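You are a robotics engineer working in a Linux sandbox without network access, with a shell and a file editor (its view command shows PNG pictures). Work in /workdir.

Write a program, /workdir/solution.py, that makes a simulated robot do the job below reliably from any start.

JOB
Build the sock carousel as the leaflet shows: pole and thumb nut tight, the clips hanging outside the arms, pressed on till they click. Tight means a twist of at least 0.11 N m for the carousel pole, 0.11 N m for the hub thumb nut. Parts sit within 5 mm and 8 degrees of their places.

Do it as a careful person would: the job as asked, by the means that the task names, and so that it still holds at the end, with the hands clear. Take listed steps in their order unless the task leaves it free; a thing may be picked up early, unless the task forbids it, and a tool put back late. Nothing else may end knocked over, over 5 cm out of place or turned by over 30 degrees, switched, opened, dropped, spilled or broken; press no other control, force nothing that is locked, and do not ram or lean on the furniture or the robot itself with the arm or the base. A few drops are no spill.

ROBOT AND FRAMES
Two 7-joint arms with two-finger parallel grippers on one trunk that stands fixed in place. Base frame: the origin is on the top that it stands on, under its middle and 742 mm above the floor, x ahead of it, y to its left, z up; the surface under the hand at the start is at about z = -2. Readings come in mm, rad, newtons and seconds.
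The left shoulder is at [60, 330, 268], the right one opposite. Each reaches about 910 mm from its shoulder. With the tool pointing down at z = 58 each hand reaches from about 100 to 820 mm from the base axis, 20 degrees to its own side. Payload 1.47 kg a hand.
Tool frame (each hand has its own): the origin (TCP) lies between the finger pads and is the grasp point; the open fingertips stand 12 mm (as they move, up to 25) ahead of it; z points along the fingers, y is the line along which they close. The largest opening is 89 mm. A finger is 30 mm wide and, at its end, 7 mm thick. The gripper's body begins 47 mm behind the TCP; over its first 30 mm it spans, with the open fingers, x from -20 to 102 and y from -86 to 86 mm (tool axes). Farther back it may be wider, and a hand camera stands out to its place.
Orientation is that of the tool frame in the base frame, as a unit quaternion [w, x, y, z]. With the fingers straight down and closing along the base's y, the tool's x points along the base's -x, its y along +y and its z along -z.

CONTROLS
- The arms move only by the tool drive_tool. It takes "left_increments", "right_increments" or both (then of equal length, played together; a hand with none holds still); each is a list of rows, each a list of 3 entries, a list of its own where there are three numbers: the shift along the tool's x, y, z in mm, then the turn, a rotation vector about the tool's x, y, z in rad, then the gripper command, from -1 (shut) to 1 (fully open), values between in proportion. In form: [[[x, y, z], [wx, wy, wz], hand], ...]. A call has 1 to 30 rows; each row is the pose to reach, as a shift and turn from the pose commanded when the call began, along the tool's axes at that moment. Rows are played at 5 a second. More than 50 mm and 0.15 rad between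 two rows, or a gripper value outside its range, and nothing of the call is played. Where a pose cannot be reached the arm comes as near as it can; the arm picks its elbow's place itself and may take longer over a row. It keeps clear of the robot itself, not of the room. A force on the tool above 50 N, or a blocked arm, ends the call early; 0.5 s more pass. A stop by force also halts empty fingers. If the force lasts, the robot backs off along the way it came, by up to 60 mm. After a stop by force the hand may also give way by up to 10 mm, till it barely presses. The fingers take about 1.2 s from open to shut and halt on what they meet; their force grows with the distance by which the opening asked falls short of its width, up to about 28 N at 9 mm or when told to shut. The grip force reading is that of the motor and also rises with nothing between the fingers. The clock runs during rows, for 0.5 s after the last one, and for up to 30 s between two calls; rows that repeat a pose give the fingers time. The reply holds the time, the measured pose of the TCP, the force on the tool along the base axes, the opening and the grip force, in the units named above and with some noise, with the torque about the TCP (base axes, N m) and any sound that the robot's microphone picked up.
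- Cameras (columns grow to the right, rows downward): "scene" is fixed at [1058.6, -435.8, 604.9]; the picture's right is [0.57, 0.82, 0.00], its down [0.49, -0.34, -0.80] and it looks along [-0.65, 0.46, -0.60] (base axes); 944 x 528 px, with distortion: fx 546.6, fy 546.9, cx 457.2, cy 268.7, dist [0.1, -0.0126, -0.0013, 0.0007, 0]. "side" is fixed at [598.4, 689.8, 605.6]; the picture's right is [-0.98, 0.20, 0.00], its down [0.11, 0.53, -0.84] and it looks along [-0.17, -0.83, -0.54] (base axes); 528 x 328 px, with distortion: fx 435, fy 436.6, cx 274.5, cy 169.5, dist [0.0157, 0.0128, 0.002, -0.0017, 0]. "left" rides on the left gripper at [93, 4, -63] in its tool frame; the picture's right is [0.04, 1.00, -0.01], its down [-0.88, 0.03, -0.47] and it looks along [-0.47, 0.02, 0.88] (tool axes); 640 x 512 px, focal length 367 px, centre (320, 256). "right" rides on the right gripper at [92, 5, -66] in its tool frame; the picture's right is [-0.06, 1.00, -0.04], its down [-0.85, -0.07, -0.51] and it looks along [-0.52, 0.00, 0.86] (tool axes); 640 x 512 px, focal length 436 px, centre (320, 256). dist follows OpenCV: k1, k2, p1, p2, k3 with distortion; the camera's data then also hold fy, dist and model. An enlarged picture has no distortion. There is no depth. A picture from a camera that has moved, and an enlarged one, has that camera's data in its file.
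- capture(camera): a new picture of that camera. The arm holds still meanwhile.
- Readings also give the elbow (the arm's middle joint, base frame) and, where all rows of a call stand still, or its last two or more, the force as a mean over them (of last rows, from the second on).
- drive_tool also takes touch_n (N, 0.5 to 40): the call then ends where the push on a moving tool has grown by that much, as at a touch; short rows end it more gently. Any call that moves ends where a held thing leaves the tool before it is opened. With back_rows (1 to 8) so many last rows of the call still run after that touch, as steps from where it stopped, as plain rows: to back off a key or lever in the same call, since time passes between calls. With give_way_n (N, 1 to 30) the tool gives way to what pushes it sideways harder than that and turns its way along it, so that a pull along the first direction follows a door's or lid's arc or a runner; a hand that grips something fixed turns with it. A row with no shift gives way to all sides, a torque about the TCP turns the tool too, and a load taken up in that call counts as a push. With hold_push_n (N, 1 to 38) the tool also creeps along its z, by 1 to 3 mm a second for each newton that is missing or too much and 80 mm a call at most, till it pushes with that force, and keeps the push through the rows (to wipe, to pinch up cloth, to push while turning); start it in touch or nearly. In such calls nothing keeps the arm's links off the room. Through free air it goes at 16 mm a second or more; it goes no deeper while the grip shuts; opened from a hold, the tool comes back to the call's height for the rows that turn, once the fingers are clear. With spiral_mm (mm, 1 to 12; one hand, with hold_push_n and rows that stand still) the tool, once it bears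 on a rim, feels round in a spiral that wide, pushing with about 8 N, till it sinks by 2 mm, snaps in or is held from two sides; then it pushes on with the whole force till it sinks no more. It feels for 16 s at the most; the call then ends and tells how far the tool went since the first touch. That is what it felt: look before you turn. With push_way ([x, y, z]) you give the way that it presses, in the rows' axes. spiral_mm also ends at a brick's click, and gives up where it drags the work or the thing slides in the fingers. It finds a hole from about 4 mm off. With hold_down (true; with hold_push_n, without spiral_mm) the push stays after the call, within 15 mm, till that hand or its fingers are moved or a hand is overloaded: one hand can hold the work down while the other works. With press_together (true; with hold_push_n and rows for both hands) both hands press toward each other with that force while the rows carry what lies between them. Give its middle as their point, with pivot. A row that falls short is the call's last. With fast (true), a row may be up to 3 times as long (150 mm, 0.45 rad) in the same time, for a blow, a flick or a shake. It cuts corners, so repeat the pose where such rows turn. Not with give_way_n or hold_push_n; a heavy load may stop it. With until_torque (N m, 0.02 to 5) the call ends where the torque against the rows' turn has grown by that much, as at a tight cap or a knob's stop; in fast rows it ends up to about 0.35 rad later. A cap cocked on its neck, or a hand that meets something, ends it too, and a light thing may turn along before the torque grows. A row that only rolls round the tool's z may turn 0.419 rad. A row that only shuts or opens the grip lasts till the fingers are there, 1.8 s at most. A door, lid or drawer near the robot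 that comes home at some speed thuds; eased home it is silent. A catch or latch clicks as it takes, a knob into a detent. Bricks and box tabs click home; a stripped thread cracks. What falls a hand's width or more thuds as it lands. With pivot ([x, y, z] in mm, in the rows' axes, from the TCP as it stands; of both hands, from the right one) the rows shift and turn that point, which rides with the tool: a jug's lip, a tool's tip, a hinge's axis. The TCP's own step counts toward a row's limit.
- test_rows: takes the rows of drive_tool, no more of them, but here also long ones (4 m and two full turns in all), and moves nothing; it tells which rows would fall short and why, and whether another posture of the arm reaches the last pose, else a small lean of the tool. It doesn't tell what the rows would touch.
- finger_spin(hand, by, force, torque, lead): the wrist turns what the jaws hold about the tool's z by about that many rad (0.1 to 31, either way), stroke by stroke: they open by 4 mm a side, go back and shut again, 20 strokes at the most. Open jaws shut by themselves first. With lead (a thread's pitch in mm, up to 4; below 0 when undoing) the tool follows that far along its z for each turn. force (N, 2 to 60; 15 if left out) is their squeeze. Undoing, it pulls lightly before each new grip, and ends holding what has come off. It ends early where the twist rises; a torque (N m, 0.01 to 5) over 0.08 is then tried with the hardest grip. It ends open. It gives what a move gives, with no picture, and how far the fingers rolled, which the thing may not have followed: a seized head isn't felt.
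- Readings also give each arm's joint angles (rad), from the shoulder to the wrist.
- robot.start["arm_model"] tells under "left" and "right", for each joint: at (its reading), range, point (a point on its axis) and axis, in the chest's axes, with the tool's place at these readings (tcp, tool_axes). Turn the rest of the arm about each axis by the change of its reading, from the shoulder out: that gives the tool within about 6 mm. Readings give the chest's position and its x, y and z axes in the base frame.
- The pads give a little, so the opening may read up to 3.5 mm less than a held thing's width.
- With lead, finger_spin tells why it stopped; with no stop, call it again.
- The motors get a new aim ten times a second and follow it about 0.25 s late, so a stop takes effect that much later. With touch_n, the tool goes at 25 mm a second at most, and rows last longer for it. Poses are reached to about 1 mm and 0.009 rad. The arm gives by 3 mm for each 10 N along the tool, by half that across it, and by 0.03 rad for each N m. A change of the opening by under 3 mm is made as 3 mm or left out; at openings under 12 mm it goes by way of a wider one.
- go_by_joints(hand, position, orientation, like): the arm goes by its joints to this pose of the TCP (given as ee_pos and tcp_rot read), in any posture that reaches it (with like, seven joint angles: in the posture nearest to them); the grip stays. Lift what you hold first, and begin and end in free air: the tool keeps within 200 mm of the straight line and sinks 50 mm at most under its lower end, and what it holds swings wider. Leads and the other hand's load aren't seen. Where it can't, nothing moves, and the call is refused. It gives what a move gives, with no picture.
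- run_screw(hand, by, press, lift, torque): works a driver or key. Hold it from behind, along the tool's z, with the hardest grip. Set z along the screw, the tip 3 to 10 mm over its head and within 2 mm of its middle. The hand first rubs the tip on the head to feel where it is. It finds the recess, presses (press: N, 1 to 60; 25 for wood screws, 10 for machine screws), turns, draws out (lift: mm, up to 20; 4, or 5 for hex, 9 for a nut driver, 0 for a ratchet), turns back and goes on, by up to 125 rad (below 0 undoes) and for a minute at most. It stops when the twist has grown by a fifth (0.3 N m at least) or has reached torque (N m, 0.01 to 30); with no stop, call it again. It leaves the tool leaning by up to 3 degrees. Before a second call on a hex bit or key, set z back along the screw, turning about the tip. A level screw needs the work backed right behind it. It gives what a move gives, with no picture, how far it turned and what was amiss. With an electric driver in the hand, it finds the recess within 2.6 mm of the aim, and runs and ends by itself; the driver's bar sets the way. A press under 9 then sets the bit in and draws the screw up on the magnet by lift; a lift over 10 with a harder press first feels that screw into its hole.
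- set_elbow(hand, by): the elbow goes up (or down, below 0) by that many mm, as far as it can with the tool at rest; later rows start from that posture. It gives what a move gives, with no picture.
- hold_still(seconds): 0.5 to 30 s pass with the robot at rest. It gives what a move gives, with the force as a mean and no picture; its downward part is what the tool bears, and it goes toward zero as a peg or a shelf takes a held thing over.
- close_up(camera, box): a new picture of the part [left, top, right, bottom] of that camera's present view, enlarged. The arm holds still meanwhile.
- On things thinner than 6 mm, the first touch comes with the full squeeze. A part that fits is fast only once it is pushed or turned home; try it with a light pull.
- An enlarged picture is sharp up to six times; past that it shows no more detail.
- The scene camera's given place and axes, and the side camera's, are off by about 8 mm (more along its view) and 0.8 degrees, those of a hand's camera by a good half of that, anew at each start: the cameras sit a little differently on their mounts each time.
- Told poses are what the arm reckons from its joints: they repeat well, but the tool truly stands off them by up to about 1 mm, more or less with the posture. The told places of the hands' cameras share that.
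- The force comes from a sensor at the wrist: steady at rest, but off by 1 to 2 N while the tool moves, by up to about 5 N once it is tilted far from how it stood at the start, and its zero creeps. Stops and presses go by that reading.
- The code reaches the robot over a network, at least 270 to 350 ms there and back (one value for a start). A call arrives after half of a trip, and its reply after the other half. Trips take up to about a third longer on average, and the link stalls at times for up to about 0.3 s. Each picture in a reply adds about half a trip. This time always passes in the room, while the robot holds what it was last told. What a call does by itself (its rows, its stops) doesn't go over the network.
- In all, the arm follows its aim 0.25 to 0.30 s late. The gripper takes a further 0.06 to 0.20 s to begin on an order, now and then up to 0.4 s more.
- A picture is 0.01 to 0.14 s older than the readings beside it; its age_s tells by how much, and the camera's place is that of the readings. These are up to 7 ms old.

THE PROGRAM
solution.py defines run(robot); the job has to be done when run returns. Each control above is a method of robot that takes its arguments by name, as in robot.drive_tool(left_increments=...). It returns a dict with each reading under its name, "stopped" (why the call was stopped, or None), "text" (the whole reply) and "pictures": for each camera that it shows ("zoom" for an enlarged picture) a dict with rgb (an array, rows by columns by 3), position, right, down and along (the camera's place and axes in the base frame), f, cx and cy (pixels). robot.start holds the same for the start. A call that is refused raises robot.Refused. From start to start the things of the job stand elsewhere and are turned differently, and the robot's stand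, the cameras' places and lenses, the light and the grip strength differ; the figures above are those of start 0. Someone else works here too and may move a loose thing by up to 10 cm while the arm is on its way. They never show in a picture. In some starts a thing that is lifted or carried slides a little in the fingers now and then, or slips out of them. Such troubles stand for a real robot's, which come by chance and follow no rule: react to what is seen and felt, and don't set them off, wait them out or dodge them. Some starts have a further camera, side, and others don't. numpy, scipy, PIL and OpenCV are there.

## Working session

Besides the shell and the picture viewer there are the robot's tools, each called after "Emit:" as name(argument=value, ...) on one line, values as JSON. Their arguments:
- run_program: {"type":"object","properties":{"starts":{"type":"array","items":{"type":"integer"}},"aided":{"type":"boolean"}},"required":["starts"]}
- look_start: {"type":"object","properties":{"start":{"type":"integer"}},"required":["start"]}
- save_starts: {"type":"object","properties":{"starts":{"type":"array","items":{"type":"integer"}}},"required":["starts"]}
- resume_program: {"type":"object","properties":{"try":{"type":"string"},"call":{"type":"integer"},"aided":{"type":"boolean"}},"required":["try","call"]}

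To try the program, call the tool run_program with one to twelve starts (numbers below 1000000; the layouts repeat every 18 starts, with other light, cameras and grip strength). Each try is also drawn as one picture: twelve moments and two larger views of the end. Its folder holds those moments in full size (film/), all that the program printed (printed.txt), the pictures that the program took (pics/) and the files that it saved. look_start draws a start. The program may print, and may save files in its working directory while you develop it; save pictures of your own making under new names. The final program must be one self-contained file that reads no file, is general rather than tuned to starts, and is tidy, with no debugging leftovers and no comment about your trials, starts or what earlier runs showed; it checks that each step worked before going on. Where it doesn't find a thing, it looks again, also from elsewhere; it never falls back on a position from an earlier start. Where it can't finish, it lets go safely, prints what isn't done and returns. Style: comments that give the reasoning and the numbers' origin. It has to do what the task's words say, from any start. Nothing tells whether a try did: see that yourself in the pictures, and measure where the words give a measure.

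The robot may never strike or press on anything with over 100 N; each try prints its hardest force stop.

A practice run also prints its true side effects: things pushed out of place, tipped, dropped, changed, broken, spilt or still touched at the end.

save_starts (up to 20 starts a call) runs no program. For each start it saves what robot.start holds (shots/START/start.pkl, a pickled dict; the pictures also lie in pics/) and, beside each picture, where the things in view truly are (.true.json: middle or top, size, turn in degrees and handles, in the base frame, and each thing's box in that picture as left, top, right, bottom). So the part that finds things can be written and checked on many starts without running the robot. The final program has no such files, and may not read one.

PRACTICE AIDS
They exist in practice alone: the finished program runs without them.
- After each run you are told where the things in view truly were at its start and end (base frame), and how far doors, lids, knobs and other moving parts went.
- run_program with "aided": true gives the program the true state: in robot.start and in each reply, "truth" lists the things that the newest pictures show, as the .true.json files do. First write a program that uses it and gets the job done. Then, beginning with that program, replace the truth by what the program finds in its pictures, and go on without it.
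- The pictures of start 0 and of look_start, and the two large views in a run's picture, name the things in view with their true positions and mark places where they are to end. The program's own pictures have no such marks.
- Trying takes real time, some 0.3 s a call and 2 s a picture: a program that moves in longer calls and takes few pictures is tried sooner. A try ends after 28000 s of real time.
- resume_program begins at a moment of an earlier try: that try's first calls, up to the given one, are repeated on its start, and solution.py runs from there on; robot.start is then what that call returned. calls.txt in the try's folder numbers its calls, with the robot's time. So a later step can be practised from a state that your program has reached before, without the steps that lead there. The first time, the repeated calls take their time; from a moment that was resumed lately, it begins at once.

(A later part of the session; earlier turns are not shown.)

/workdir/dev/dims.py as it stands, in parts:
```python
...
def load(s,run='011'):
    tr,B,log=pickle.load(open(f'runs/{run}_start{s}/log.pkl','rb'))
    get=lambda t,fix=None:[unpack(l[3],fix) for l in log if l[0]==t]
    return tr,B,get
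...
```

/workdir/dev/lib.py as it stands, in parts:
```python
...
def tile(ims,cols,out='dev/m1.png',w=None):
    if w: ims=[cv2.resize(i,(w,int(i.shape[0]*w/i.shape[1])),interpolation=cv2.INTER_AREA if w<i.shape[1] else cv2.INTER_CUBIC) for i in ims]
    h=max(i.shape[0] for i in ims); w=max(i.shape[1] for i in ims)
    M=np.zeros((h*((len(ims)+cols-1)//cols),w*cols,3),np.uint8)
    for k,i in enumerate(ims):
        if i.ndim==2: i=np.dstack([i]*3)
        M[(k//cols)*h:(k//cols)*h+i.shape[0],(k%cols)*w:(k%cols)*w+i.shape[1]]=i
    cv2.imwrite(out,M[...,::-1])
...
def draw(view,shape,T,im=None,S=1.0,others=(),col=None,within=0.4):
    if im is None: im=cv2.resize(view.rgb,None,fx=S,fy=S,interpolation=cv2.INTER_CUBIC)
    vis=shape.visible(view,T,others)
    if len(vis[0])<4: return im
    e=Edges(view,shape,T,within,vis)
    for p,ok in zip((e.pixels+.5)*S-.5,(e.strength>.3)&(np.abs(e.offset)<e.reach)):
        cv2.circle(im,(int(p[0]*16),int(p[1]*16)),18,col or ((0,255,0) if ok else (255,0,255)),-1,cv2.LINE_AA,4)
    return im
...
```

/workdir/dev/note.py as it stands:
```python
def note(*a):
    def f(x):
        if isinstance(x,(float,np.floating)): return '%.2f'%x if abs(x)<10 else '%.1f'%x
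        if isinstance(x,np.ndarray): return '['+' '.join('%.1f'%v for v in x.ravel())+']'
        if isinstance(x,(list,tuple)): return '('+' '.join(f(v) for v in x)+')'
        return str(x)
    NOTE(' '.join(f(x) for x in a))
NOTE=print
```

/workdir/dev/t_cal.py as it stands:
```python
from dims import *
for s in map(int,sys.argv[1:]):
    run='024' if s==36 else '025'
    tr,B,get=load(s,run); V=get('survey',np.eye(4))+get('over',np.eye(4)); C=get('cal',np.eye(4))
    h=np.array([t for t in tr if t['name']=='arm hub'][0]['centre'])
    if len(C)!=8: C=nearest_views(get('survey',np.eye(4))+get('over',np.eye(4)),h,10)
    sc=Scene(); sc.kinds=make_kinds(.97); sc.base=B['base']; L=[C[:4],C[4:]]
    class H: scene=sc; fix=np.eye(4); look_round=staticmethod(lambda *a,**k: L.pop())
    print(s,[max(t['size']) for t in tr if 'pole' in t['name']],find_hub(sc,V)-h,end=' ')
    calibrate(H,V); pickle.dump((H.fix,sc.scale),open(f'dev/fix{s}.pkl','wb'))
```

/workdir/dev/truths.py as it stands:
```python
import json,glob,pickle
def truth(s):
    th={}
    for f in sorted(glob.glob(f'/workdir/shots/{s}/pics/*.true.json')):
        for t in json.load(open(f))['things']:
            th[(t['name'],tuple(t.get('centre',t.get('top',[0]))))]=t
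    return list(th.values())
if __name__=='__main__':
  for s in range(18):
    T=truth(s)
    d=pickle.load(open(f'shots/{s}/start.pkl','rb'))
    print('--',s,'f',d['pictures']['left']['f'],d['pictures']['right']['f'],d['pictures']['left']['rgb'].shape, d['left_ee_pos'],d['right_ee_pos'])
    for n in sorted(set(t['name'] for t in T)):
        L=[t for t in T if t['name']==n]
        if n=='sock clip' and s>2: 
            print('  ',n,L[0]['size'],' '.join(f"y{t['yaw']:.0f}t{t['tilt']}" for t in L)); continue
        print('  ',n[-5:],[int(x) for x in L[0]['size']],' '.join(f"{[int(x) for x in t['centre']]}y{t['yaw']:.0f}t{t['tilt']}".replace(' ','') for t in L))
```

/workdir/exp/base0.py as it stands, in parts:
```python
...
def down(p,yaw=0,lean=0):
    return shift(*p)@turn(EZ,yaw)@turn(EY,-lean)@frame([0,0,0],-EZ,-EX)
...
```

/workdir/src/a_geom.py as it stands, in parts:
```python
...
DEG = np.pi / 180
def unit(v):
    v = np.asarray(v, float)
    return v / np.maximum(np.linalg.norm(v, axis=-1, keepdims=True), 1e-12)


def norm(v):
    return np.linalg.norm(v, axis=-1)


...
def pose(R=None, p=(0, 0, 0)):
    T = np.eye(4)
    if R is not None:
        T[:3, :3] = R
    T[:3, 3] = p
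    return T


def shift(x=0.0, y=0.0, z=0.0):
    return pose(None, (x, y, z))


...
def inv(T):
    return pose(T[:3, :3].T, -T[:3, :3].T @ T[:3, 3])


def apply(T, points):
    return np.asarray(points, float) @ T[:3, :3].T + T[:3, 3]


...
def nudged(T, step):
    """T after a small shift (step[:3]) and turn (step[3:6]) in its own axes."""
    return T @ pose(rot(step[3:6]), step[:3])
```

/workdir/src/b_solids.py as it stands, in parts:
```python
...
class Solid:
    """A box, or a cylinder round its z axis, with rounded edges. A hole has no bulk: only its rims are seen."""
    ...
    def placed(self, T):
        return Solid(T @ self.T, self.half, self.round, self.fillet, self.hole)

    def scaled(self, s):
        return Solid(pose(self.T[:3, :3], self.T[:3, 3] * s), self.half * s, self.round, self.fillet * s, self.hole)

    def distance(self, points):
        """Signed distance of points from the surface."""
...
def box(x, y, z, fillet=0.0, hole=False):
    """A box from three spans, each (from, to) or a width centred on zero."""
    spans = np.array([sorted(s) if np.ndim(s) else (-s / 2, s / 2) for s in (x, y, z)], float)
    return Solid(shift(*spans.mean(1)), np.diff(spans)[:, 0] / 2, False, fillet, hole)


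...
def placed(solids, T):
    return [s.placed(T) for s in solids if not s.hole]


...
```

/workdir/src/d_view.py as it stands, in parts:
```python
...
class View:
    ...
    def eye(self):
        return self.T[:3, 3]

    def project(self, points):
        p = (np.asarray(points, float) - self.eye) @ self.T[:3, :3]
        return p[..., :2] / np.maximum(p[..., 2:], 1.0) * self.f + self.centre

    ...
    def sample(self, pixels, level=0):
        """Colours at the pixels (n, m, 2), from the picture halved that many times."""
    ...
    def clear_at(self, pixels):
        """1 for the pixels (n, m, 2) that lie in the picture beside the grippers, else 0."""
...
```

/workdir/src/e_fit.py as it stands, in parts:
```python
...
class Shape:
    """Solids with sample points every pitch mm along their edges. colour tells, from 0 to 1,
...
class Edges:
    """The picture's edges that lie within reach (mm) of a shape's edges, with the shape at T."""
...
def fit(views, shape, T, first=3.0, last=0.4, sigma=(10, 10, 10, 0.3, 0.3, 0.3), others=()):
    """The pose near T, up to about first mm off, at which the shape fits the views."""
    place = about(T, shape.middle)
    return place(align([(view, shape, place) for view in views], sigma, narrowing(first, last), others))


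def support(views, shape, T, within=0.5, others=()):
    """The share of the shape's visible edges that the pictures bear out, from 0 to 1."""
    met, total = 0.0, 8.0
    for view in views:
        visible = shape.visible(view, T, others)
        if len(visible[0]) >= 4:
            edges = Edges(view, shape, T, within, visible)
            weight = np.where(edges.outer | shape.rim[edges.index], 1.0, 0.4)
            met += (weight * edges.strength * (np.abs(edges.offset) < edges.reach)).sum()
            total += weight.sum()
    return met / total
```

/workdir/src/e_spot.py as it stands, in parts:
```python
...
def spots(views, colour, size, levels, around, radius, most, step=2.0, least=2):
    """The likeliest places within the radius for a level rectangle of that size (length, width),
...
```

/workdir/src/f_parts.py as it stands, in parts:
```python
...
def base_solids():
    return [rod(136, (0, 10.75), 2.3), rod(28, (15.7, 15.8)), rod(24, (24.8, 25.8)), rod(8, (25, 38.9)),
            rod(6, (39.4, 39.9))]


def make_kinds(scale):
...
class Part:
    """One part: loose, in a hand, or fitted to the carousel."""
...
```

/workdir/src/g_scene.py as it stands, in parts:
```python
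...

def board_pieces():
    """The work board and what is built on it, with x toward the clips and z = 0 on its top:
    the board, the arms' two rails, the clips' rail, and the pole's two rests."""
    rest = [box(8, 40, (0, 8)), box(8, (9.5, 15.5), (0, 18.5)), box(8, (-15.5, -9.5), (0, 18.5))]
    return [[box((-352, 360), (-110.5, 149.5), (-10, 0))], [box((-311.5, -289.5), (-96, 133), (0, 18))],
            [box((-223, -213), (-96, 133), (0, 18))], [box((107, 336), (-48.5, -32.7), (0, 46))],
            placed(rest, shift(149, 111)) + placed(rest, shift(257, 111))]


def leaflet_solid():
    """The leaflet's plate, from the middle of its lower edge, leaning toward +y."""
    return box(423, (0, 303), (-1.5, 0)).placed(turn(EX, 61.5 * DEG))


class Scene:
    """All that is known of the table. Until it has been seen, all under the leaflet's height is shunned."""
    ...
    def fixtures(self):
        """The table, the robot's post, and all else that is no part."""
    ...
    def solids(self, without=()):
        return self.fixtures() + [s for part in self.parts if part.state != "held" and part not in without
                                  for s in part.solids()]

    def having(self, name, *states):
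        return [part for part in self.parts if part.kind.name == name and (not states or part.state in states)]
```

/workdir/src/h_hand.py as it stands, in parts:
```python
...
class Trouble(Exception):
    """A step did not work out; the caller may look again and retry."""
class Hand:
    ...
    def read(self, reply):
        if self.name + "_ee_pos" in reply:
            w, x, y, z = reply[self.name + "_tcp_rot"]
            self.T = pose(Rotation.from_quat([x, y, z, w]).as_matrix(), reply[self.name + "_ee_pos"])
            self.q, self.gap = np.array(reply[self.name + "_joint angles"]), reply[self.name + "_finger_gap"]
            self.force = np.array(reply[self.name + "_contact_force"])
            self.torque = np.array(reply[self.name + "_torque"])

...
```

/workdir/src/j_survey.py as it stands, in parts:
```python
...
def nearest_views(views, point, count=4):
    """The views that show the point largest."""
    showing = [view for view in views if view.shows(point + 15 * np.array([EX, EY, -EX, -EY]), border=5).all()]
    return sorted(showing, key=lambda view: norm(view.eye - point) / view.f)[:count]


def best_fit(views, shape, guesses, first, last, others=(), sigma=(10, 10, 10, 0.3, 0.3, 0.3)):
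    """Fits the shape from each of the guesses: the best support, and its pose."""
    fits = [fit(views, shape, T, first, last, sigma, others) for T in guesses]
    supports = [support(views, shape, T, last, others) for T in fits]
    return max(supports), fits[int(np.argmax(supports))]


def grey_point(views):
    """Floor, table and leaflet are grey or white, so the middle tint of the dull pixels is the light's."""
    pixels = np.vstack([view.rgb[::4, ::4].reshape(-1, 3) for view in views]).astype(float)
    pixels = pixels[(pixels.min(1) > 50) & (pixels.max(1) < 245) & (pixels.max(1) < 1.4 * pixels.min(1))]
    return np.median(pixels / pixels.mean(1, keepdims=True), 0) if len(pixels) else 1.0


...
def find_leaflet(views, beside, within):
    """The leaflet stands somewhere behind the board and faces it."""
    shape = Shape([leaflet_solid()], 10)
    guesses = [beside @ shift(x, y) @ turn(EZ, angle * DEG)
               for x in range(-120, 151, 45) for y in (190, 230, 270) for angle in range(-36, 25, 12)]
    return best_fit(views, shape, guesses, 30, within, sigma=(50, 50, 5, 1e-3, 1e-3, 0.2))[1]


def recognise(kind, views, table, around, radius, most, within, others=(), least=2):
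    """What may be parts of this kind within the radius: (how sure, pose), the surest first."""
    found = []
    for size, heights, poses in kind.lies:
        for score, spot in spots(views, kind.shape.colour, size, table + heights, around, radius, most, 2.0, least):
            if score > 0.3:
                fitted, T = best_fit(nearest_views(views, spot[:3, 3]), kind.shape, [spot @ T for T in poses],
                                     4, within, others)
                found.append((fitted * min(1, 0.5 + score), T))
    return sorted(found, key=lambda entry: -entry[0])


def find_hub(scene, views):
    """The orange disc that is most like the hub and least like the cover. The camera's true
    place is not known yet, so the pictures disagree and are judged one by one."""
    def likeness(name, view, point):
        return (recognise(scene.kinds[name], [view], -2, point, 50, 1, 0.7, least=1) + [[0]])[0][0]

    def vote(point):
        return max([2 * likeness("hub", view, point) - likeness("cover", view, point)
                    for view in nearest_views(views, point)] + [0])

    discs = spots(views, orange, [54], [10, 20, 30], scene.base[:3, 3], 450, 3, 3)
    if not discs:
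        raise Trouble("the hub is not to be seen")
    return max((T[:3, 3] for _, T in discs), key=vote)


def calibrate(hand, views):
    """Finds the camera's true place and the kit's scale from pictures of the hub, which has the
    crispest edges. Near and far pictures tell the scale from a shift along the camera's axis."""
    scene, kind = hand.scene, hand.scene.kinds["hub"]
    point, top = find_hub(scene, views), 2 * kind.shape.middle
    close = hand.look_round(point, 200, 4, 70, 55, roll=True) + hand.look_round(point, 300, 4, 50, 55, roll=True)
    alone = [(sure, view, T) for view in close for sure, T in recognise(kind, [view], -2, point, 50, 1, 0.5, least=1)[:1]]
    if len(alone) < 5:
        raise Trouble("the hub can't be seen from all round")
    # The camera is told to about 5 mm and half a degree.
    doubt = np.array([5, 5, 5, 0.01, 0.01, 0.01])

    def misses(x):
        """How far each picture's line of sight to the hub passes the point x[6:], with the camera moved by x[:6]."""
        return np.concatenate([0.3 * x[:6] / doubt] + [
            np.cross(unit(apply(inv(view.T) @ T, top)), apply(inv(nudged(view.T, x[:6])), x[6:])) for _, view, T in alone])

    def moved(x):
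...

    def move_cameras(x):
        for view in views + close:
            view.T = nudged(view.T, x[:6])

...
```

```bash
cd /workdir && python3 - <<'E'
p='dev/t_cal.py'; s=open(p).read()
s=s.replace("    calibrate(H,V); pickle","    try: calibrate(H,V)\n    except Trouble as e: print(e)\n    pickle")
open(p,'w').write(s)
p='src/j_survey.py'; s=open(p).read()
s=s.replace("    move_cameras(x)\n    for some","    note('alone', [a[0] for a in alone], np.array([a[2][2, 2] for a in alone]), norm(misses(x)[6:].reshape(-1, 3)))\n    move_cameras(x)\n    for some")
open(p,'w').write(s)
E
export OMP_NUM_THREADS=1; python3 dev/t_cal.py 36 37 38 39 40 41 43 > /tmp/a & python3 dev/t_cal.py 44 46 47 49 50 51 >/tmp/b; wait; cat /tmp/a /tmp/b
```

```text
36 [217.0] [0. 5. 2.] alone (0.91 0.94 0.94 0.81 0.28 0.92 0.81 0.94 0.92 0.94) [-1.0 -1.0 -1.0 -1.0 0.0 -1.0 1.0 1.0 1.0 1.0] [0.8 5.0 3.9 0.6 0.2 1.4 0.5 4.9 5.4 6.2]
cal 10 0.31 [-2.1 4.5 6.7] pole 220.3
the pictures of the hub don't agree
37 [213.0] [ 2.  2. -4.] alone (0.97 0.88 0.97 0.97 0.93 0.93 0.93 0.93) [1.0 1.0 1.0 1.0 1.0 1.0 1.0 1.0] [0.1 0.2 0.1 0.0 0.1 0.1 0.1 0.2]
cal 8 0.96 [-2.2 -0.9 9.7] pole 212.2
38 [216.0] [4. 3. 1.] alone (0.97 0.97 0.97 0.97 0.93 0.93 0.93 0.93) [1.0 1.0 1.0 1.0 1.0 1.0 1.0 1.0] [0.1 0.2 0.3 0.2 0.1 0.2 0.2 0.1]
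cal 8 0.87 [3.1 0.7 -7.8] pole 216.0
39 [221.0] [ 4. -1.  9.] alone (0.97 0.96 0.97 0.97 0.91 0.92 0.91 0.93) [1.0 1.0 1.0 1.0 1.0 1.0 1.0 1.0] [0.2 0.1 0.2 0.1 0.1 0.1 0.2 0.1]
cal 8 0.95 [3.1 4.9 10.0] pole 220.5
40 [207.0] [-3.  1. -2.] alone (0.31 0.32 0.23 0.21 0.35 0.36 0.44 0.39) [-1.0 -1.0 -1.0 -1.0 -1.0 -1.0 -1.0 -1.0] [1.8 0.4 3.0 0.2 0.3 0.5 2.0 0.7]
cal 8 0.14 [-2.4 -5.6 23.0] pole 215.4
the pictures of the hub don't agree
41 [208.0] [1. 0. 3.] alone (0.34 0.92 0.94 0.26 0.86 0.92 0.90 0.95 0.94 0.92) [-1.0 -1.0 -1.0 -1.0 -1.0 -1.0 1.0 1.0 -1.0 -1.0] [5.2 1.6 7.5 9.8 3.9 0.2 5.0 6.1 1.0 0.6]
cal 10 0.29 [-4.2 -0.1 -4.9] pole 211.6
the pictures of the hub don't agree
43 [215.0] [ 2.  5. -4.] alone (0.97 0.97 0.97 0.97 0.93 0.93 0.93 0.92) [1.0 1.0 1.0 1.0 1.0 1.0 1.0 1.0] [0.2 0.2 0.2 0.0 0.1 0.1 0.1 0.2]
cal 8 0.95 [5.9 -2.0 0.0] pole 215.0
44 [209.0] [ 2. -4. -8.] alone (0.29 0.22 0.77 0.19 0.74 0.91 0.86 0.70 0.78 0.77) [-1.0 -1.0 -1.0 -1.0 -1.0 -1.0 -1.0 -1.0 -1.0 -1.0] [14.5 4.9 4.6 4.7 3.5 2.0 1.9 0.7 3.5 1.7]
cal 10 0.53 [-5.2 -0.7 1.8] pole 211.0
the pictures of the hub don't agree
46 [213.0] [ 1.  0. -3.] alone (0.91 0.83 0.84 0.87 0.78 0.88 0.82 0.87) [1.0 1.0 1.0 1.0 1.0 1.0 1.0 1.0] [0.1 0.1 0.1 0.0 0.2 0.1 0.1 0.1]
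cal 8 0.96 [0.6 4.2 4.1] pole 212.8
47 [217.0] [ 1.  1. -6.] alone (0.97 0.36 0.97 0.97 0.93 0.93 0.92 0.93) [1.0 -1.0 1.0 1.0 1.0 1.0 1.0 1.0] [2.5 1.6 2.8 0.6 0.6 1.3 0.5 0.7]
cal 8 0.21 [1.2 -18.4 231.1] pole 217.8
the pictures of the hub don't agree
49 [215.0] [ 0.  4. -5.] alone (0.26 0.97 0.96 0.97 0.93 0.93 0.93 0.32) [-1.0 1.0 1.0 1.0 1.0 1.0 1.0 -1.0] [8.5 1.8 0.5 0.1 0.6 0.8 0.3 0.4]
cal 8 0.13 [0.7 -18.8 200.8] pole 215.5
the pictures of the hub don't agree
50 [216.0] [7. 0. 0.] alone (0.92 0.91 0.34 0.28 0.74 0.91 0.82 0.94 0.96 0.94) [1.0 1.0 -1.0 -1.0 -1.0 -1.0 1.0 1.0 1.0 1.0] [4.2 2.4 17.5 19.3 7.3 0.5 1.6 0.9 0.7 0.2]
cal 10 0.54 [1.6 -4.2 -7.8] pole 216.2
the pictures of the hub don't agree
51 [221.0] [ 3. -2.  6.] alone (0.97 0.97 0.32 0.97 0.93 0.93 0.93 0.92) [1.0 1.0 -1.0 1.0 1.0 1.0 1.0 1.0] [0.7 1.1 4.5 0.3 0.9 0.6 1.0 0.7]
cal 8 0.27 [-0.7 -24.6 246.5] pole 215.6
the pictures of the hub don't agree
```

```bash
cd /workdir && cat > dev/t2.py <<'E'
from dims import *
K=make_kinds(.97); k=K['hub']; ims=[]
for s,i in ((40,0),(40,5),(47,1),(49,0)):
    tr,B,get=load(s,'025'); v=get('cal',np.eye(4))[i]; h=np.array([t for t in tr if t['name']=='arm hub'][0]['centre'])
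    (a,S),=spots([v],orange,k.lies[0].size,k.lies[0].heights-2,h,50,1,2.,1)
    print(a,S[:3,3]-h,[round(float(support([v],k.shape,fit([v],k.shape,S@T,4,.5))),2) for T in k.lies[0].poses])
    im=draw(v,k.shape,S@k.lies[0].poses[0],col=(0,0,255)); ims.append(draw(v,k.shape,fit([v],k.shape,S@k.lies[0].poses[0],4,.5),im))
tile(ims,4,w=480)
E
python3 dev/t2.py
```

```text
0.51376015 [-6.   0.   5.4] [0.29, 0.27, 0.28, 0.36, 0.38, 0.38]
0.748913 [ -8.  -14.   15.1] [0.2, 0.21, 0.22, 0.29, 0.29, 0.29]
0.9227675 [ 2.  -2.  11.1] [0.93, 0.56, 0.56, 0.87, 0.87, 0.87]
0.7147379 [6.  4.  2.4] [0.93, 0.56, 0.56, 0.88, 0.87, 0.88]
```

View /workdir/dev/m1.png

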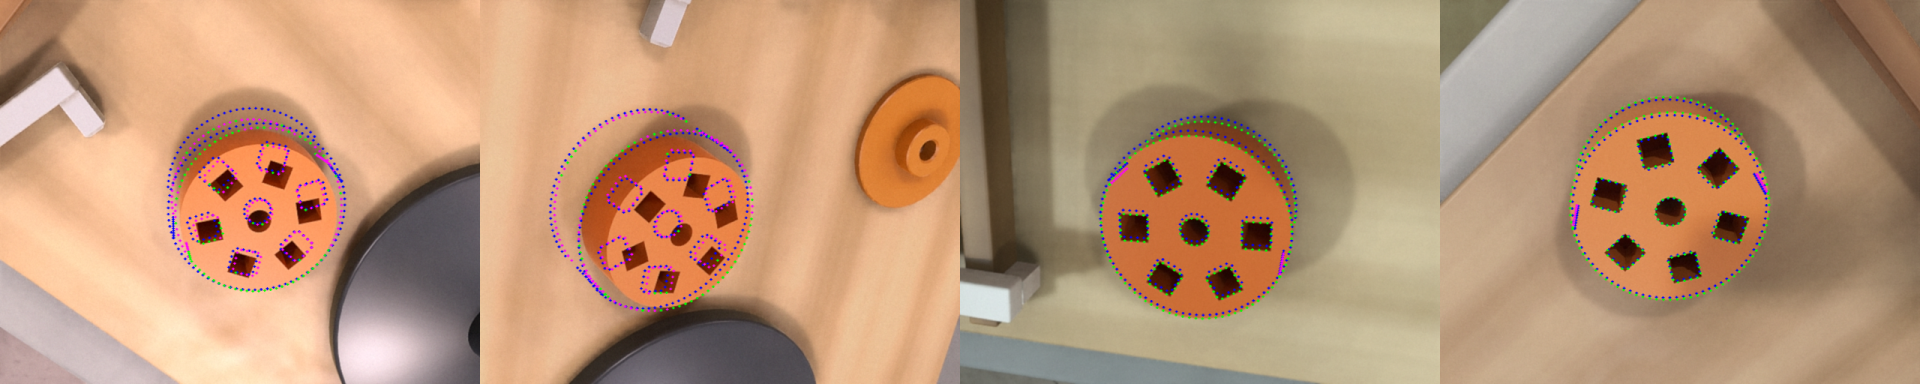

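```bash
cd /workdir && python3 - <<'E'
p='src/e_fit.py'; s=open(p).read()
a=s.index('def support')
s=s[:a]+'''def edge_counts(views, shape, T, within, others):
    """How many of the shape's visible edge samples the pictures bear out, and of how many."""
    met, total = 0.0, 8.0
    for view in views:
        visible = shape.visible(view, T, others)
        if len(visible[0]) >= 4:
            edges = Edges(view, shape, T, within, visible)
            weight = np.where(edges.outer | shape.rim[edges.index], 1.0, 0.4)
            met += (weight * edges.strength * (np.abs(edges.offset) < edges.reach)).sum()
            total += weight.sum()
    return met, total


def support(views, shape, T, within=0.5, others=()):
    return np.divide(*edge_counts(views, shape, T, within, others))


def best_fit(views, shape, guesses, first, last, others=(), sigma=(10, 10, 10, 0.3, 0.3, 0.3)):
    """Fits the shape from each of the guesses: the support and the pose of the fit that explains
    most. The share alone would favour a pose that shows few edges, like a hub upside down."""
    fits = [fit(views, shape, T, first, last, sigma, others) for T in guesses]
    met, total = np.array([edge_counts(views, shape, T, last, others) for T in fits]).T
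    best = np.argmax(met / total * met ** 0.5)
    return met[best] / total[best], fits[best]


'''
open(p,'w').write(s)
p='src/j_survey.py'; s=open(p).read()
a=s.index('def best_fit'); b=s.index('def grey_point'); s=s[:a]+s[b:]
s=s.replace('''        for score, spot in spots(views, kind.shape.colour, size, table + heights, around, radius, most, 2.0, least):''','''        levels = np.add.outer(table, heights).ravel()
        for score, spot in spots(views, kind.shape.colour, size, levels, around, radius, most, 2.0, min(len(views), 2)):''')
s=s.replace("within, others=(), least=2):","within, others=()):")
a=s.index('def find_hub'); b=s.index('    discs = ')
s=s[:a]+'''def seen_alone(kind, view, point):
    """How sure one picture is of such a part near the point, and its pose there. Before
    the camera is calibrated the pictures disagree, and depths are off by centimetres."""
    return (recognise(kind, [view], (-40, -20, 0, 20), point, 55, 2, 0.6) + [(0, None)])[0]


def find_hub(scene, views):
    """The orange disc that is most like the hub and least like the cover."""
    def vote(point):
        return max([2 * seen_alone(scene.kinds["hub"], view, point)[0] - seen_alone(scene.kinds["cover"], view, point)[0]
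                    for view in nearest_views(views, point)] + [0])

'''+s[b:]
s=s.replace('''    alone = [(sure, view, T) for view in close for sure, T in recognise(kind, [view], -2, point, 50, 1, 0.5, least=1)[:1]]
    if len(alone) < 5:''','''    alone = [(sure, view, T) for view in close for sure, T in [seen_alone(kind, view, point)] if sure > 0.6]
    if len(alone) < 4:''')
s=s.replace('''        return np.concatenate([0.3 * x[:6] / doubt] + [
            np.cross(unit(apply(inv(view.T) @ T, top)), apply(inv(nudged(view.T, x[:6])), x[6:])) for _, view, T in alone])''','''        return np.concatenate([0.3 * x[:6] / doubt] + [
            250 * (unit(apply(inv(view.T) @ T, top)) - unit(apply(inv(nudged(view.T, x[:6])), x[6:])))
            for _, view, T in alone])''')
s=s.replace("note('alone', [a[0] for a in alone], np.array([a[2][2, 2] for a in alone]), norm(misses(x)[6:].reshape(-1, 3)))","note('alone', norm(misses(x)[6:].reshape(-1, 3)))")
open(p,'w').write(s)
E
export OMP_NUM_THREADS=1; time (python3 dev/t_cal.py 36 37 38 39 40 41 43 > /tmp/a & python3 dev/t_cal.py 44 46 47 49 50 51 >/tmp/b; wait); cat /tmp/a /tmp/b | paste - -
```

```text
36 [217.0] [0. 5. 2.] alone [0.2 0.1 0.2 0.1 0.1 0.2 0.1 0.1 0.1]	cal 10 0.90 [2.8 1.2 8.9] pole 216.8
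37 [213.0] [ 2.  2. -4.] alone [0.2 0.1 0.0 0.0 0.1 0.1 0.2]	cal 8 0.96 [-2.2 -0.9 9.7] pole 212.2
38 [216.0] [4. 3. 1.] alone [0.1 0.2 0.3 0.2 0.1 0.3 0.3 0.1]	cal 8 0.87 [3.2 0.7 -7.8] pole 216.0
39 [221.0] [ 4. -1.  9.] alone [0.2 0.1 0.2 0.1 0.1 0.1 0.1 0.1]	cal 8 0.95 [3.1 4.9 10.0] pole 220.5
40 [207.0] [-3.  1. -2.] alone [0.1 0.1 0.1 0.2 0.2]	cal 8 0.93 [2.0 4.1 -17.1] pole 206.1
41 [208.0] [1. 0. 3.] alone [0.4 0.0 0.2 0.1 0.1 0.3 0.2 0.2 0.3]	cal 10 0.92 [-3.4 -0.6 -1.1] pole 207.3
43 [215.0] [ 2.  5. -4.] alone [0.1 0.2 0.1 0.2 0.1 0.1 0.2]	cal 8 0.95 [5.9 -2.0 0.0] pole 215.0
44 [209.0] [ 2. -4. -8.] alone [0.1 0.1 0.1 0.0 0.1 0.0]	cal 10 0.81 [-0.4 2.1 -1.1] pole 208.5
46 [213.0] [ 1.  0. -3.] alone [0.1 0.0 0.2 0.0 0.2 0.1 0.1 0.1]	cal 8 0.96 [0.6 4.2 4.1] pole 212.8
47 [217.0] [ 1.  1. -6.] alone [0.2 0.1 0.2 0.1 0.1 0.0]	cal 8 0.89 [-1.4 -3.5 -1.3] pole 217.0
49 [215.0] [ 0.  4. -5.] alone [0.2 0.1 0.1 0.1 0.0 0.1]	cal 8 0.89 [3.6 -2.3 -3.1] pole 215.1
50 [216.0] [7. 0. 0.] alone [0.2 0.1 0.1 0.1 0.2 0.2 0.1 0.3]	cal 10 0.93 [1.0 2.9 -6.7] pole 215.9
51 [221.0] [ 3. -2.  6.] alone [0.1 0.2 0.2 0.2 0.1 0.0 0.1]	cal 8 0.92 [-3.7 -0.4 1.9] pole 221.2
real	2m6.924s
user	3m47.002s
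sys	0m3.342s
```

```bash
cd /workdir && python3 - <<'E'
p='src/j_survey.py'; s=open(p).read()
s=s.replace("4, within, others)\n","3.5 + min(size) / 12, within, others)\n")
s=s.replace("    note('alone', norm(misses(x)[6:].reshape(-1, 3)))\n","")
s+='''def measure_fixtures(scene, views):
    """Fits the board, what is built on it, the base and the leaflet."""
    level = (1e-3, 1e-3)
    board, *pieces = (Shape([s.scaled(scene.scale) for s in piece], 5, wooden) for piece in board_pieces())
    guesses = [scene.board @ shift(x, y) for x in (-15, 0, 15) for y in (-8, 8)]
    sure, scene.board = best_fit(views, board, guesses, 15, 0.7, sigma=(20, 20, 10, *level, 0.1))
    scene.table = scene.board[2, 3] - 10 * scene.scale
    scene.furniture = placed(board.solids, scene.board)
    note('board', sure, scene.board[:3, 3])
    for piece in pieces:
        guesses = [scene.board @ shift(x, y) for x in (-6, 0, 6) for y in (-6, 0, 6)]
        sure, T = best_fit(views, Shape(piece.solids, 3), guesses, 4, 0.7, sigma=(5, 5, 1e-3, *level, 1e-3))
        scene.furniture += placed(piece.solids, T)
        note('piece', sure, (inv(scene.board) @ T)[:2, 3])
    base = Shape([s.scaled(scene.scale) for s in base_solids()], 3, grey)
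    scene.base = fit(views, base, shift(*scene.base[:2, 3], scene.board[2, 3]), 12, 0.5, (10, 10, 1, *level, 1e-3))
    scene.leaflet = find_leaflet(views, scene.board @ shift(z=-10 * scene.scale), 1.5)
    note('base', support(views, base, scene.base), (inv(scene.board) @ scene.base)[:3, 3], 'leaflet', support(views, Shape([leaflet_solid()], 10), scene.leaflet, 2), (inv(scene.board) @ scene.leaflet)[:3, 3])


'''
open(p,'w').write(s)
E
cat > dev/sv.py <<'E'
from dims import *
ALL=[36,37,38,39,40,41,43,44,46,47,49,50,51]
NAMES={'arm hub':'hub','hub cover':'cover','carousel arm':'arm','carousel pole':'pole','hub thumb nut':'nut','sock clip':'clip'}
def data(s):
    tr,B,get=load(s,'024' if s==36 else '025'); fix,scale=pickle.load(open(f'dev/fix{s}.pkl','rb'))
    V=get('survey',fix)+get('over',fix)
    sc=Scene(); sc.scale=scale; sc.board,sc.base,sc.leaflet=B['board'],B['base'],B['leaflet']
    if os.path.exists(f'dev/fx{s}.pkl'):
        sc.board,sc.base,sc.leaflet,sc.table,f=pickle.load(open(f'dev/fx{s}.pkl','rb')); sc.furniture=[Solid(*x) for x in f]
    return tr,sc,V
def ortho(V,T,x,y,z,step=1.):
    X,Y=np.meshgrid(np.arange(*x,step),np.arange(y[1],y[0],-step)); P=apply(T,np.dstack([X,Y,0*X+z])); acc=0;n=0
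    for v in V:
        p=v.project(P); w=v.clear_at(p)/norm(P-v.eye)**6*1e15; acc=acc+v.sample(p)*w[...,None]; n=n+w
    return np.uint8(np.clip(acc/np.maximum(n,1e-9)[...,None],0,255))
def each(f,starts=None):
    import multiprocessing as mp
    starts=starts or [int(a) for a in sys.argv[1:] if a.isdigit()] or ALL
    global _f; _f=f; cv2.setNumThreads(1)
    with mp.get_context('fork').Pool(2) as p: res=p.map(_one,starts,1)
    for s,(o,r) in zip(starts,res): print(s,' | '.join(o))
    return [r for o,r in res]
def _one(s):
    import lib; o=[]; lib.NOTE=o.append
    try: return o,_f(s)
    except Exception:
        import traceback; return o+[traceback.format_exc()[-700:]],None
E
cat > dev/t_fx.py <<'E'
from sv import *
os.system('rm -f dev/fx*.pkl')
def f(s):
    tr,sc,V=data(s); t=time.time(); measure_fixtures(sc,V); note(time.time()-t)
    pickle.dump((sc.board,sc.base,sc.leaflet,sc.table,[(x.T,x.half,x.round) for x in sc.furniture]),open(f'dev/fx{s}.pkl','wb'))
    sh=Shape([leaflet_solid()],10); v=max(V,key=lambda v:len(sh.visible(v,sc.leaflet)[0]))
    return draw(v,Shape(sc.furniture,6),np.eye(4),draw(v,sh,sc.leaflet,within=2),within=1)
tile(each(f)[:12],4,w=480)
E
OMP_NUM_THREADS=1 python3 dev/t_fx.py | sed 's/piece//g'
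```

```text
36 board 0.74 [434.5 -6.7 8.1] |  0.80 [7.6 1.0] |  0.62 [7.4 0.6] |  0.65 [6.7 -1.2] |  0.30 [8.2 -1.2] | base 0.92 [7.8 -0.5 1.3] leaflet 0.73 [14.9 217.8 1.0] | 32.2
37 board 0.81 [481.5 -277.0 2.8] |  0.65 [7.9 1.1] |  0.58 [7.8 1.0] |  0.51 [7.4 -0.9] |  0.19 [6.6 -1.0] | base 0.85 [8.8 -0.5 0.5] leaflet 0.80 [49.8 231.3 -5.7] | 32.1
38 board 0.78 [530.4 -356.5 8.1] |  0.77 [7.7 1.0] |  0.73 [7.1 0.8] |  0.53 [6.0 -0.8] |  0.33 [7.9 -1.1] | base 0.90 [7.6 -0.5 1.6] leaflet 0.77 [44.7 209.5 -4.9] | 34.4
39 board 0.78 [514.5 -301.1 0.2] |  0.65 [7.8 0.8] |  0.68 [7.5 1.0] |  0.57 [8.5 -0.9] |  0.20 [6.1 -1.0] | base 0.89 [8.5 -0.6 0.9] leaflet 0.76 [-41.6 229.1 -6.8] | 33.7
40 board 0.80 [496.6 -244.0 1.7] |  0.59 [7.2 1.2] |  0.58 [7.0 1.2] |  0.56 [5.8 -0.9] |  0.39 [8.4 -1.0] | base 0.91 [7.6 -0.4 0.8] leaflet 0.79 [50.2 184.2 -5.0] | 33.4
41 board 0.77 [505.2 -332.4 7.0] |  0.64 [7.6 0.4] |  0.65 [7.6 0.9] |  0.61 [8.3 -0.9] |  0.21 [6.5 -0.8] | base 0.93 [8.4 -0.3 1.0] leaflet 0.79 [46.8 234.9 -6.3] | 34.7
43 board 0.76 [576.3 -291.9 2.5] |  0.72 [0.5 1.1] |  0.60 [-0.0 1.3] |  0.62 [8.1 -0.8] |  0.41 [1.5 -1.2] | base 0.91 [0.2 -0.2 0.8] leaflet 0.82 [-64.6 194.0 -5.4] | 36.2
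44 board 0.84 [473.6 -345.2 7.8] |  0.63 [7.8 0.5] |  0.53 [7.7 1.0] |  0.55 [7.9 -0.8] |  0.20 [6.5 -1.0] | base 0.90 [8.3 -0.4 0.5] leaflet 0.79 [-2.3 204.1 -6.1] | 35.5
46 board 0.82 [439.6 -229.3 3.6] |  0.68 [-0.8 0.4] |  0.72 [-1.1 0.6] |  0.64 [8.0 -1.1] |  0.38 [0.9 -1.2] | base 0.91 [-0.4 -0.6 0.5] leaflet 0.82 [72.0 230.3 -6.3] | 33.6
47 board 0.71 [503.5 -361.1 5.7] |  0.62 [-0.7 0.7] |  0.49 [-0.9 0.9] |  0.55 [8.2 -1.0] |  0.32 [0.9 -1.2] | base 0.90 [-0.3 -0.6 1.0] leaflet 0.77 [-107.2 212.5 -6.5] | 32.1
49 board 0.81 [512.6 -248.6 3.4] |  0.67 [-0.5 1.2] |  0.58 [-0.8 1.3] |  0.64 [7.7 -1.1] |  0.32 [0.8 -1.1] | base 0.89 [-0.4 -0.6 1.2] leaflet 0.79 [41.9 210.0 -6.3] | 34.0
50 board 0.82 [491.0 -305.2 0.7] |  0.58 [8.1 0.7] |  0.65 [7.8 1.2] |  0.50 [7.3 -0.8] |  0.18 [6.0 -0.8] | base 0.91 [8.5 -0.3 1.0] leaflet 0.79 [78.7 202.9 -6.4] | 33.3
51 board 0.82 [517.1 -160.6 2.9] |  0.60 [7.9 0.6] |  0.61 [7.5 0.7] |  0.57 [6.7 -1.2] |  0.26 [7.0 -1.3] | base 0.89 [8.1 -0.6 0.9] leaflet 0.81 [-26.3 236.9 -5.3] | 31.1
```

View /workdir/dev/m1.png

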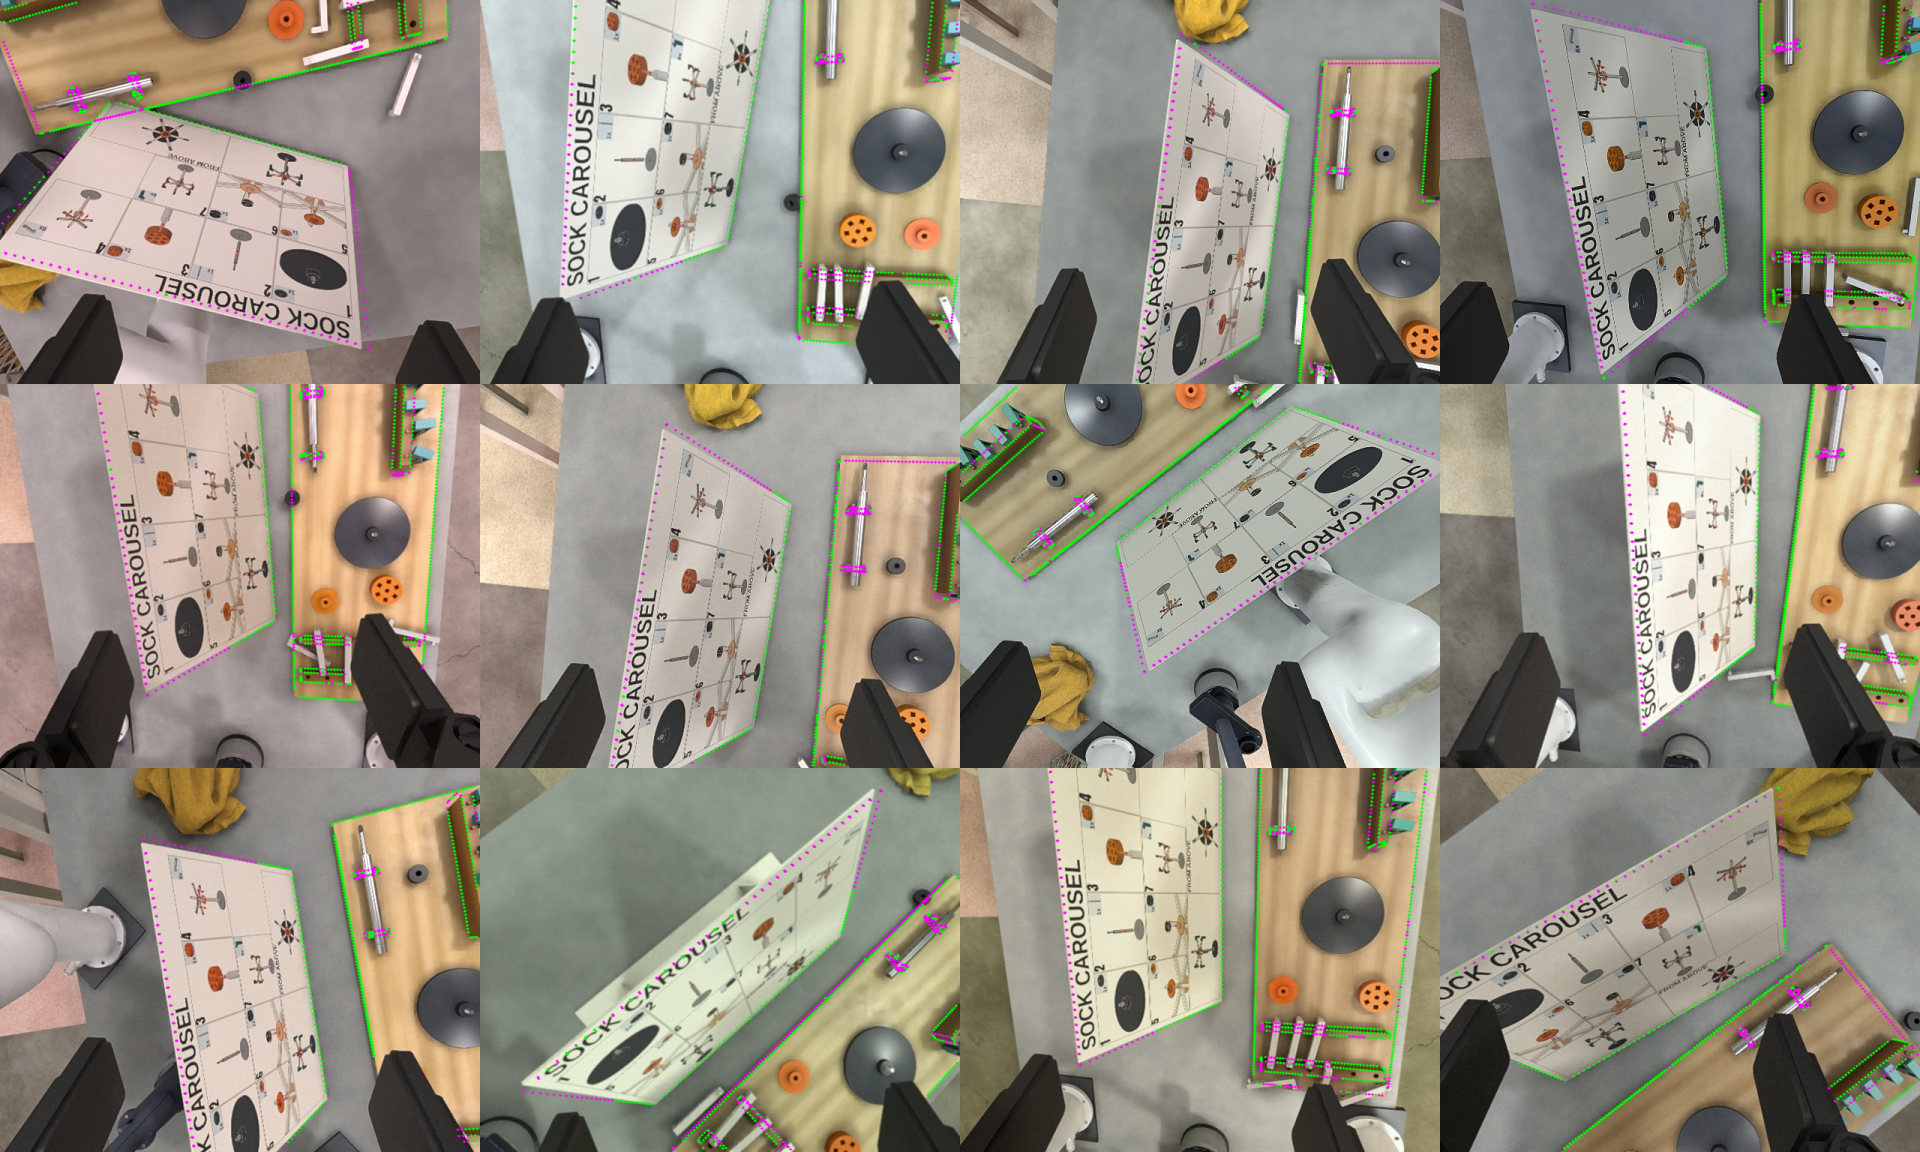

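```bash
cd /workdir && python3 - <<'E'
p='src/g_scene.py'; s=open(p).read()
a=s.index('def board_pieces'); b=s.index('def leaflet_solid')
s=s[:a]+'''def board_solids():
    """The work board and what is built on it, with x toward the clips and z = 0 on its top:
    the board, the arms' two rails, the clips' rail, and the pole's two rests."""
    rest = [box(8, 40, (0, 8)), box(8, (9.5, 15.5), (0, 18.5)), box(8, (-15.5, -9.5), (0, 18.5))]
    return [box(720, (-110, 150), (-10, 0)), box((-312, -290), (-95, 135), (0, 18)),
            box((-223.5, -213.5), (-95, 135), (0, 18)), box((107, 344), (-49, -33), (0, 46)),
            *placed(rest, shift(149, 110)), *placed(rest, shift(257, 110))]


'''+s[b:]
open(p,'w').write(s)
p='src/j_survey.py'; s=open(p).read()
a=s.index('def measure_fixtures')
s=s[:a]+'''def measure_fixtures(scene, views):
    """Fits the base, the board and the leaflet. The base gives the board's height best."""
    level = (1e-3, 1e-3)
    base, board = (Shape([s.scaled(scene.scale) for s in solids()], 4) for solids in (base_solids, board_solids))
    scene.base = fit(views, base, scene.base, 15, 0.5, (15, 15, 15, *level, 1e-3))
    guesses = [shift(x, y) @ pose(scene.board[:3, :3], (*T[:2, 3], scene.base[2, 3]))
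               for T in (scene.base, scene.board) for x in (-8, 8) for y in (-8, 8)]
    sure, scene.board = best_fit(views, board, guesses, 15, 0.7, sigma=(20, 20, 1e-3, *level, 0.1))
    scene.leaflet = fit(views, Shape([leaflet_solid()], 10), scene.leaflet, 20, 1.5, (20, 20, 10, 0.03, 1e-3, 0.1))
    note('board', sure, 'base', support(views, base, scene.base), (inv(scene.board) @ scene.base)[:3, 3], 'leaflet', support(views, Shape([leaflet_solid()], 10), scene.leaflet, 2), (inv(scene.board) @ scene.leaflet)[:3, 3], np.arcsin(scene.leaflet[2, 1]) / DEG)
    if min(sure, support(views, base, scene.base)) < 0.4:
        raise Trouble("the board or the base is not as it should be")
    scene.table, scene.furniture = scene.board[2, 3] - 10 * scene.scale, placed(board.solids, scene.board)


def overlap(kind, T, solids):
    """How deep a part at T would reach into the solids."""
    points = apply(T, kind.shape.core)
    return -min(s.distance(points).min() for s in solids)


def find_parts(scene, kind, views, around, radius):
    """Adds the missing parts of this kind that the views show within the radius."""
    missing = kind.count - len(scene.having(kind.name))
    for sure, T in recognise(kind, views, scene.table, around, radius, 2 * kind.count + 3, 0.5) if missing else ():
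        note('  cand', kind.name, sure, overlap(kind, T, scene.solids()), apply(T, kind.shape.middle))
        if missing and sure > 0.4 and overlap(kind, T, scene.solids()) < 3:
            scene.parts.append(Part(kind, T))
            missing -= 1


'''
open(p,'w').write(s)
E
OMP_NUM_THREADS=1 python3 dev/t_fx.py
cat > dev/t_parts.py <<'E'
from sv import *
import lib
def f(s):
    tr,sc,V=data(s); sc.kinds=make_kinds(sc.scale); out=lib.NOTE; res={}
    for n in [a for a in sys.argv[1:] if not a.isdigit()] or sc.kinds:
        k=sc.kinds[n]; t=time.time(); C=recognise(k,V,sc.table,sc.board[:3,3],500,2*k.count+3,.5,sc.furniture); res[n]=C
        P=np.array([x['centre'] for x in tr if NAMES[x['name']]==n]); got={}; bad=[]
        for sure,T in C:
            d=norm(P-apply(T,k.shape.middle)); o=overlap(k,T,sc.fixtures())
            if d.min()<4: got.setdefault(d.argmin(),(sure,o))
            elif o<3 and not (d.min()<25 and d.argmin() in got): bad.append(sure)
        note(n,'%d/%d'%(len(got),len(P)),min([g[0] for g in got.values()]+[1.]),'o%.1f'%max([g[1] for g in got.values()]+[0]),'F',max(bad+[0.]),'%ds'%(time.time()-t))
    pickle.dump(res,open(f'dev/cand{s}.pkl','wb'))
each(f)
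E
OMP_NUM_THREADS=1 timeout 570 python3 dev/t_parts.py 36 37 40 41 46 51
```

```text
36 board 0.71 base 0.91 [-0.2 -0.0 0.0] leaflet 0.84 [8.0 217.6 -0.3] -2.86 | 10.0
37 board 0.71 base 0.85 [0.3 0.0 -0.0] leaflet 0.94 [41.5 231.9 -6.7] -1.23 | 10.5
38 board 0.68 base 0.89 [-0.6 -0.3 0.0] leaflet 0.93 [36.4 209.6 -6.6] -1.43 | 10.6
39 board 0.69 base 0.88 [-0.1 -0.1 -0.0] leaflet 0.93 [-50.4 229.5 -7.6] -1.38 | 10.5
40 board 0.74 base 0.90 [0.0 0.0 0.0] leaflet 0.90 [42.8 184.7 -5.9] -1.24 | 10.6
41 board 0.75 base 0.92 [0.3 0.2 0.0] leaflet 0.85 [38.4 234.5 -6.1] -1.32 | 9.74
43 board 0.37 base 0.90 [0.1 1.3 0.0] leaflet 0.92 [-60.5 196.8 -5.8] -1.07 | Traceback (most recent call last):
  File "/workdir/dev/sv.py", line 25, in _one
    try: return o,_f(s)
                  ~~^^^
  File "/workdir/dev/t_fx.py", line 4, in f
    tr,sc,V=data(s); t=time.time(); measure_fixtures(sc,V); note(time.time()-t)
                                    ~~~~~~~~~~~~~~~~^^^^^^
  File "/workdir/src/j_survey.py", line 142, in measure_fixtures
    raise Trouble("the board or the base is not as it should be")
lib.Trouble: the board or the base is not as it should be

44 board 0.75 base 0.89 [0.1 0.1 -0.0] leaflet 0.94 [-11.0 204.5 -6.6] -1.52 | 9.81
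46 board 0.75 base 0.91 [0.2 -0.1 0.0] leaflet 0.94 [72.2 230.8 -7.2] -1.32 | 10.0
47 board 0.64 base 0.89 [-0.1 -0.2 -0.0] leaflet 0.93 [-106.8 212.1 -6.5] -1.64 | 9.60
49 board 0.71 base 0.88 [-0.3 -0.0 0.0] leaflet 0.93 [42.0 210.2 -7.3] -1.23 | 10.0
50 board 0.73 base 0.90 [-0.0 0.2 -0.0] leaflet 0.90 [70.2 203.3 -6.9] -1.29 | 9.35
51 board 0.75 base 0.89 [-0.1 -0.1 0.0] leaflet 0.92 [-34.9 237.4 -6.7] -1.15 | 9.79
36 hub 1/1 0.96 o0.9 F 0.00 3s | cover 1/1 0.97 o0.2 F 0.90 1s | nut 1/1 0.92 o0.9 F 0.68 2s | pole 1/1 0.76 o0.0 F 0.45 8s | arm 6/6 0.73 o0.5 F 0.54 18s | clip 6/6 0.68 o0.1 F 0.48 7s
37 hub 1/1 0.86 o0.0 F 0.37 3s | cover 1/1 0.89 o0.0 F 0.37 1s | nut 1/1 0.59 o0.5 F 0.31 2s | pole 1/1 0.53 o0.0 F 0.34 7s | arm 6/6 0.78 o0.4 F 0.76 18s | clip 6/6 0.65 o7.5 F 0.45 7s
40 hub 1/1 0.82 o0.6 F 0.27 3s | cover 1/1 0.92 o0.0 F 0.39 1s | nut 1/1 0.90 o0.5 F 0.38 2s | pole 1/1 0.72 o0.0 F 0.30 7s | arm 6/6 0.62 o7.0 F 0.63 18s | clip 6/6 0.67 o1.4 F 0.22 4s
41 hub 1/1 0.93 o0.6 F 0.26 3s | cover 1/1 0.96 o0.4 F 0.91 1s | nut 1/1 0.96 o0.8 F 0.45 2s | pole 1/1 0.61 o0.0 F 0.31 7s | arm 6/6 0.82 o7.1 F 0.59 17s | clip 6/6 0.66 o1.3 F 0.43 6s
46 hub 1/1 0.89 o0.6 F 0.21 3s | cover 1/1 0.95 o0.2 F 0.00 1s | nut 1/1 0.96 o0.3 F 0.44 2s | pole 1/1 0.53 o0.0 F 0.37 6s | arm 6/6 0.81 o0.8 F 0.72 18s | clip 6/6 0.69 o6.9 F 0.56 6s
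51 hub 1/1 0.88 o0.9 F 0.27 3s | cover 1/1 0.89 o0.0 F 0.88 1s | nut 1/1 0.61 o1.9 F 0.40 2s | pole 1/1 0.65 o0.0 F 0.23 8s | arm 6/6 0.76 o7.6 F 0.71 20s | clip 6/6 0.59 o0.8 F 0.48 7sTraceback (most recent call last):
  File "/workdir/dev/t_fx.py", line 8, in <module>
    tile(each(f)[:12],4,w=480)
    ~~~~^^^^^^^^^^^^^^^^^^^^^^
  File "/workdir/dev/lib.py", line 8, in tile
    if w: ims=[cv2.resize(i,(w,int(i.shape[0]*w/i.shape[1])),interpolation=cv2.INTER_AREA if w<i.shape[1] else cv2.INTER_CUBIC) for i in ims]
                                   ^^^^^^^
AttributeError: 'NoneType' object has no attribute 'shape'
```

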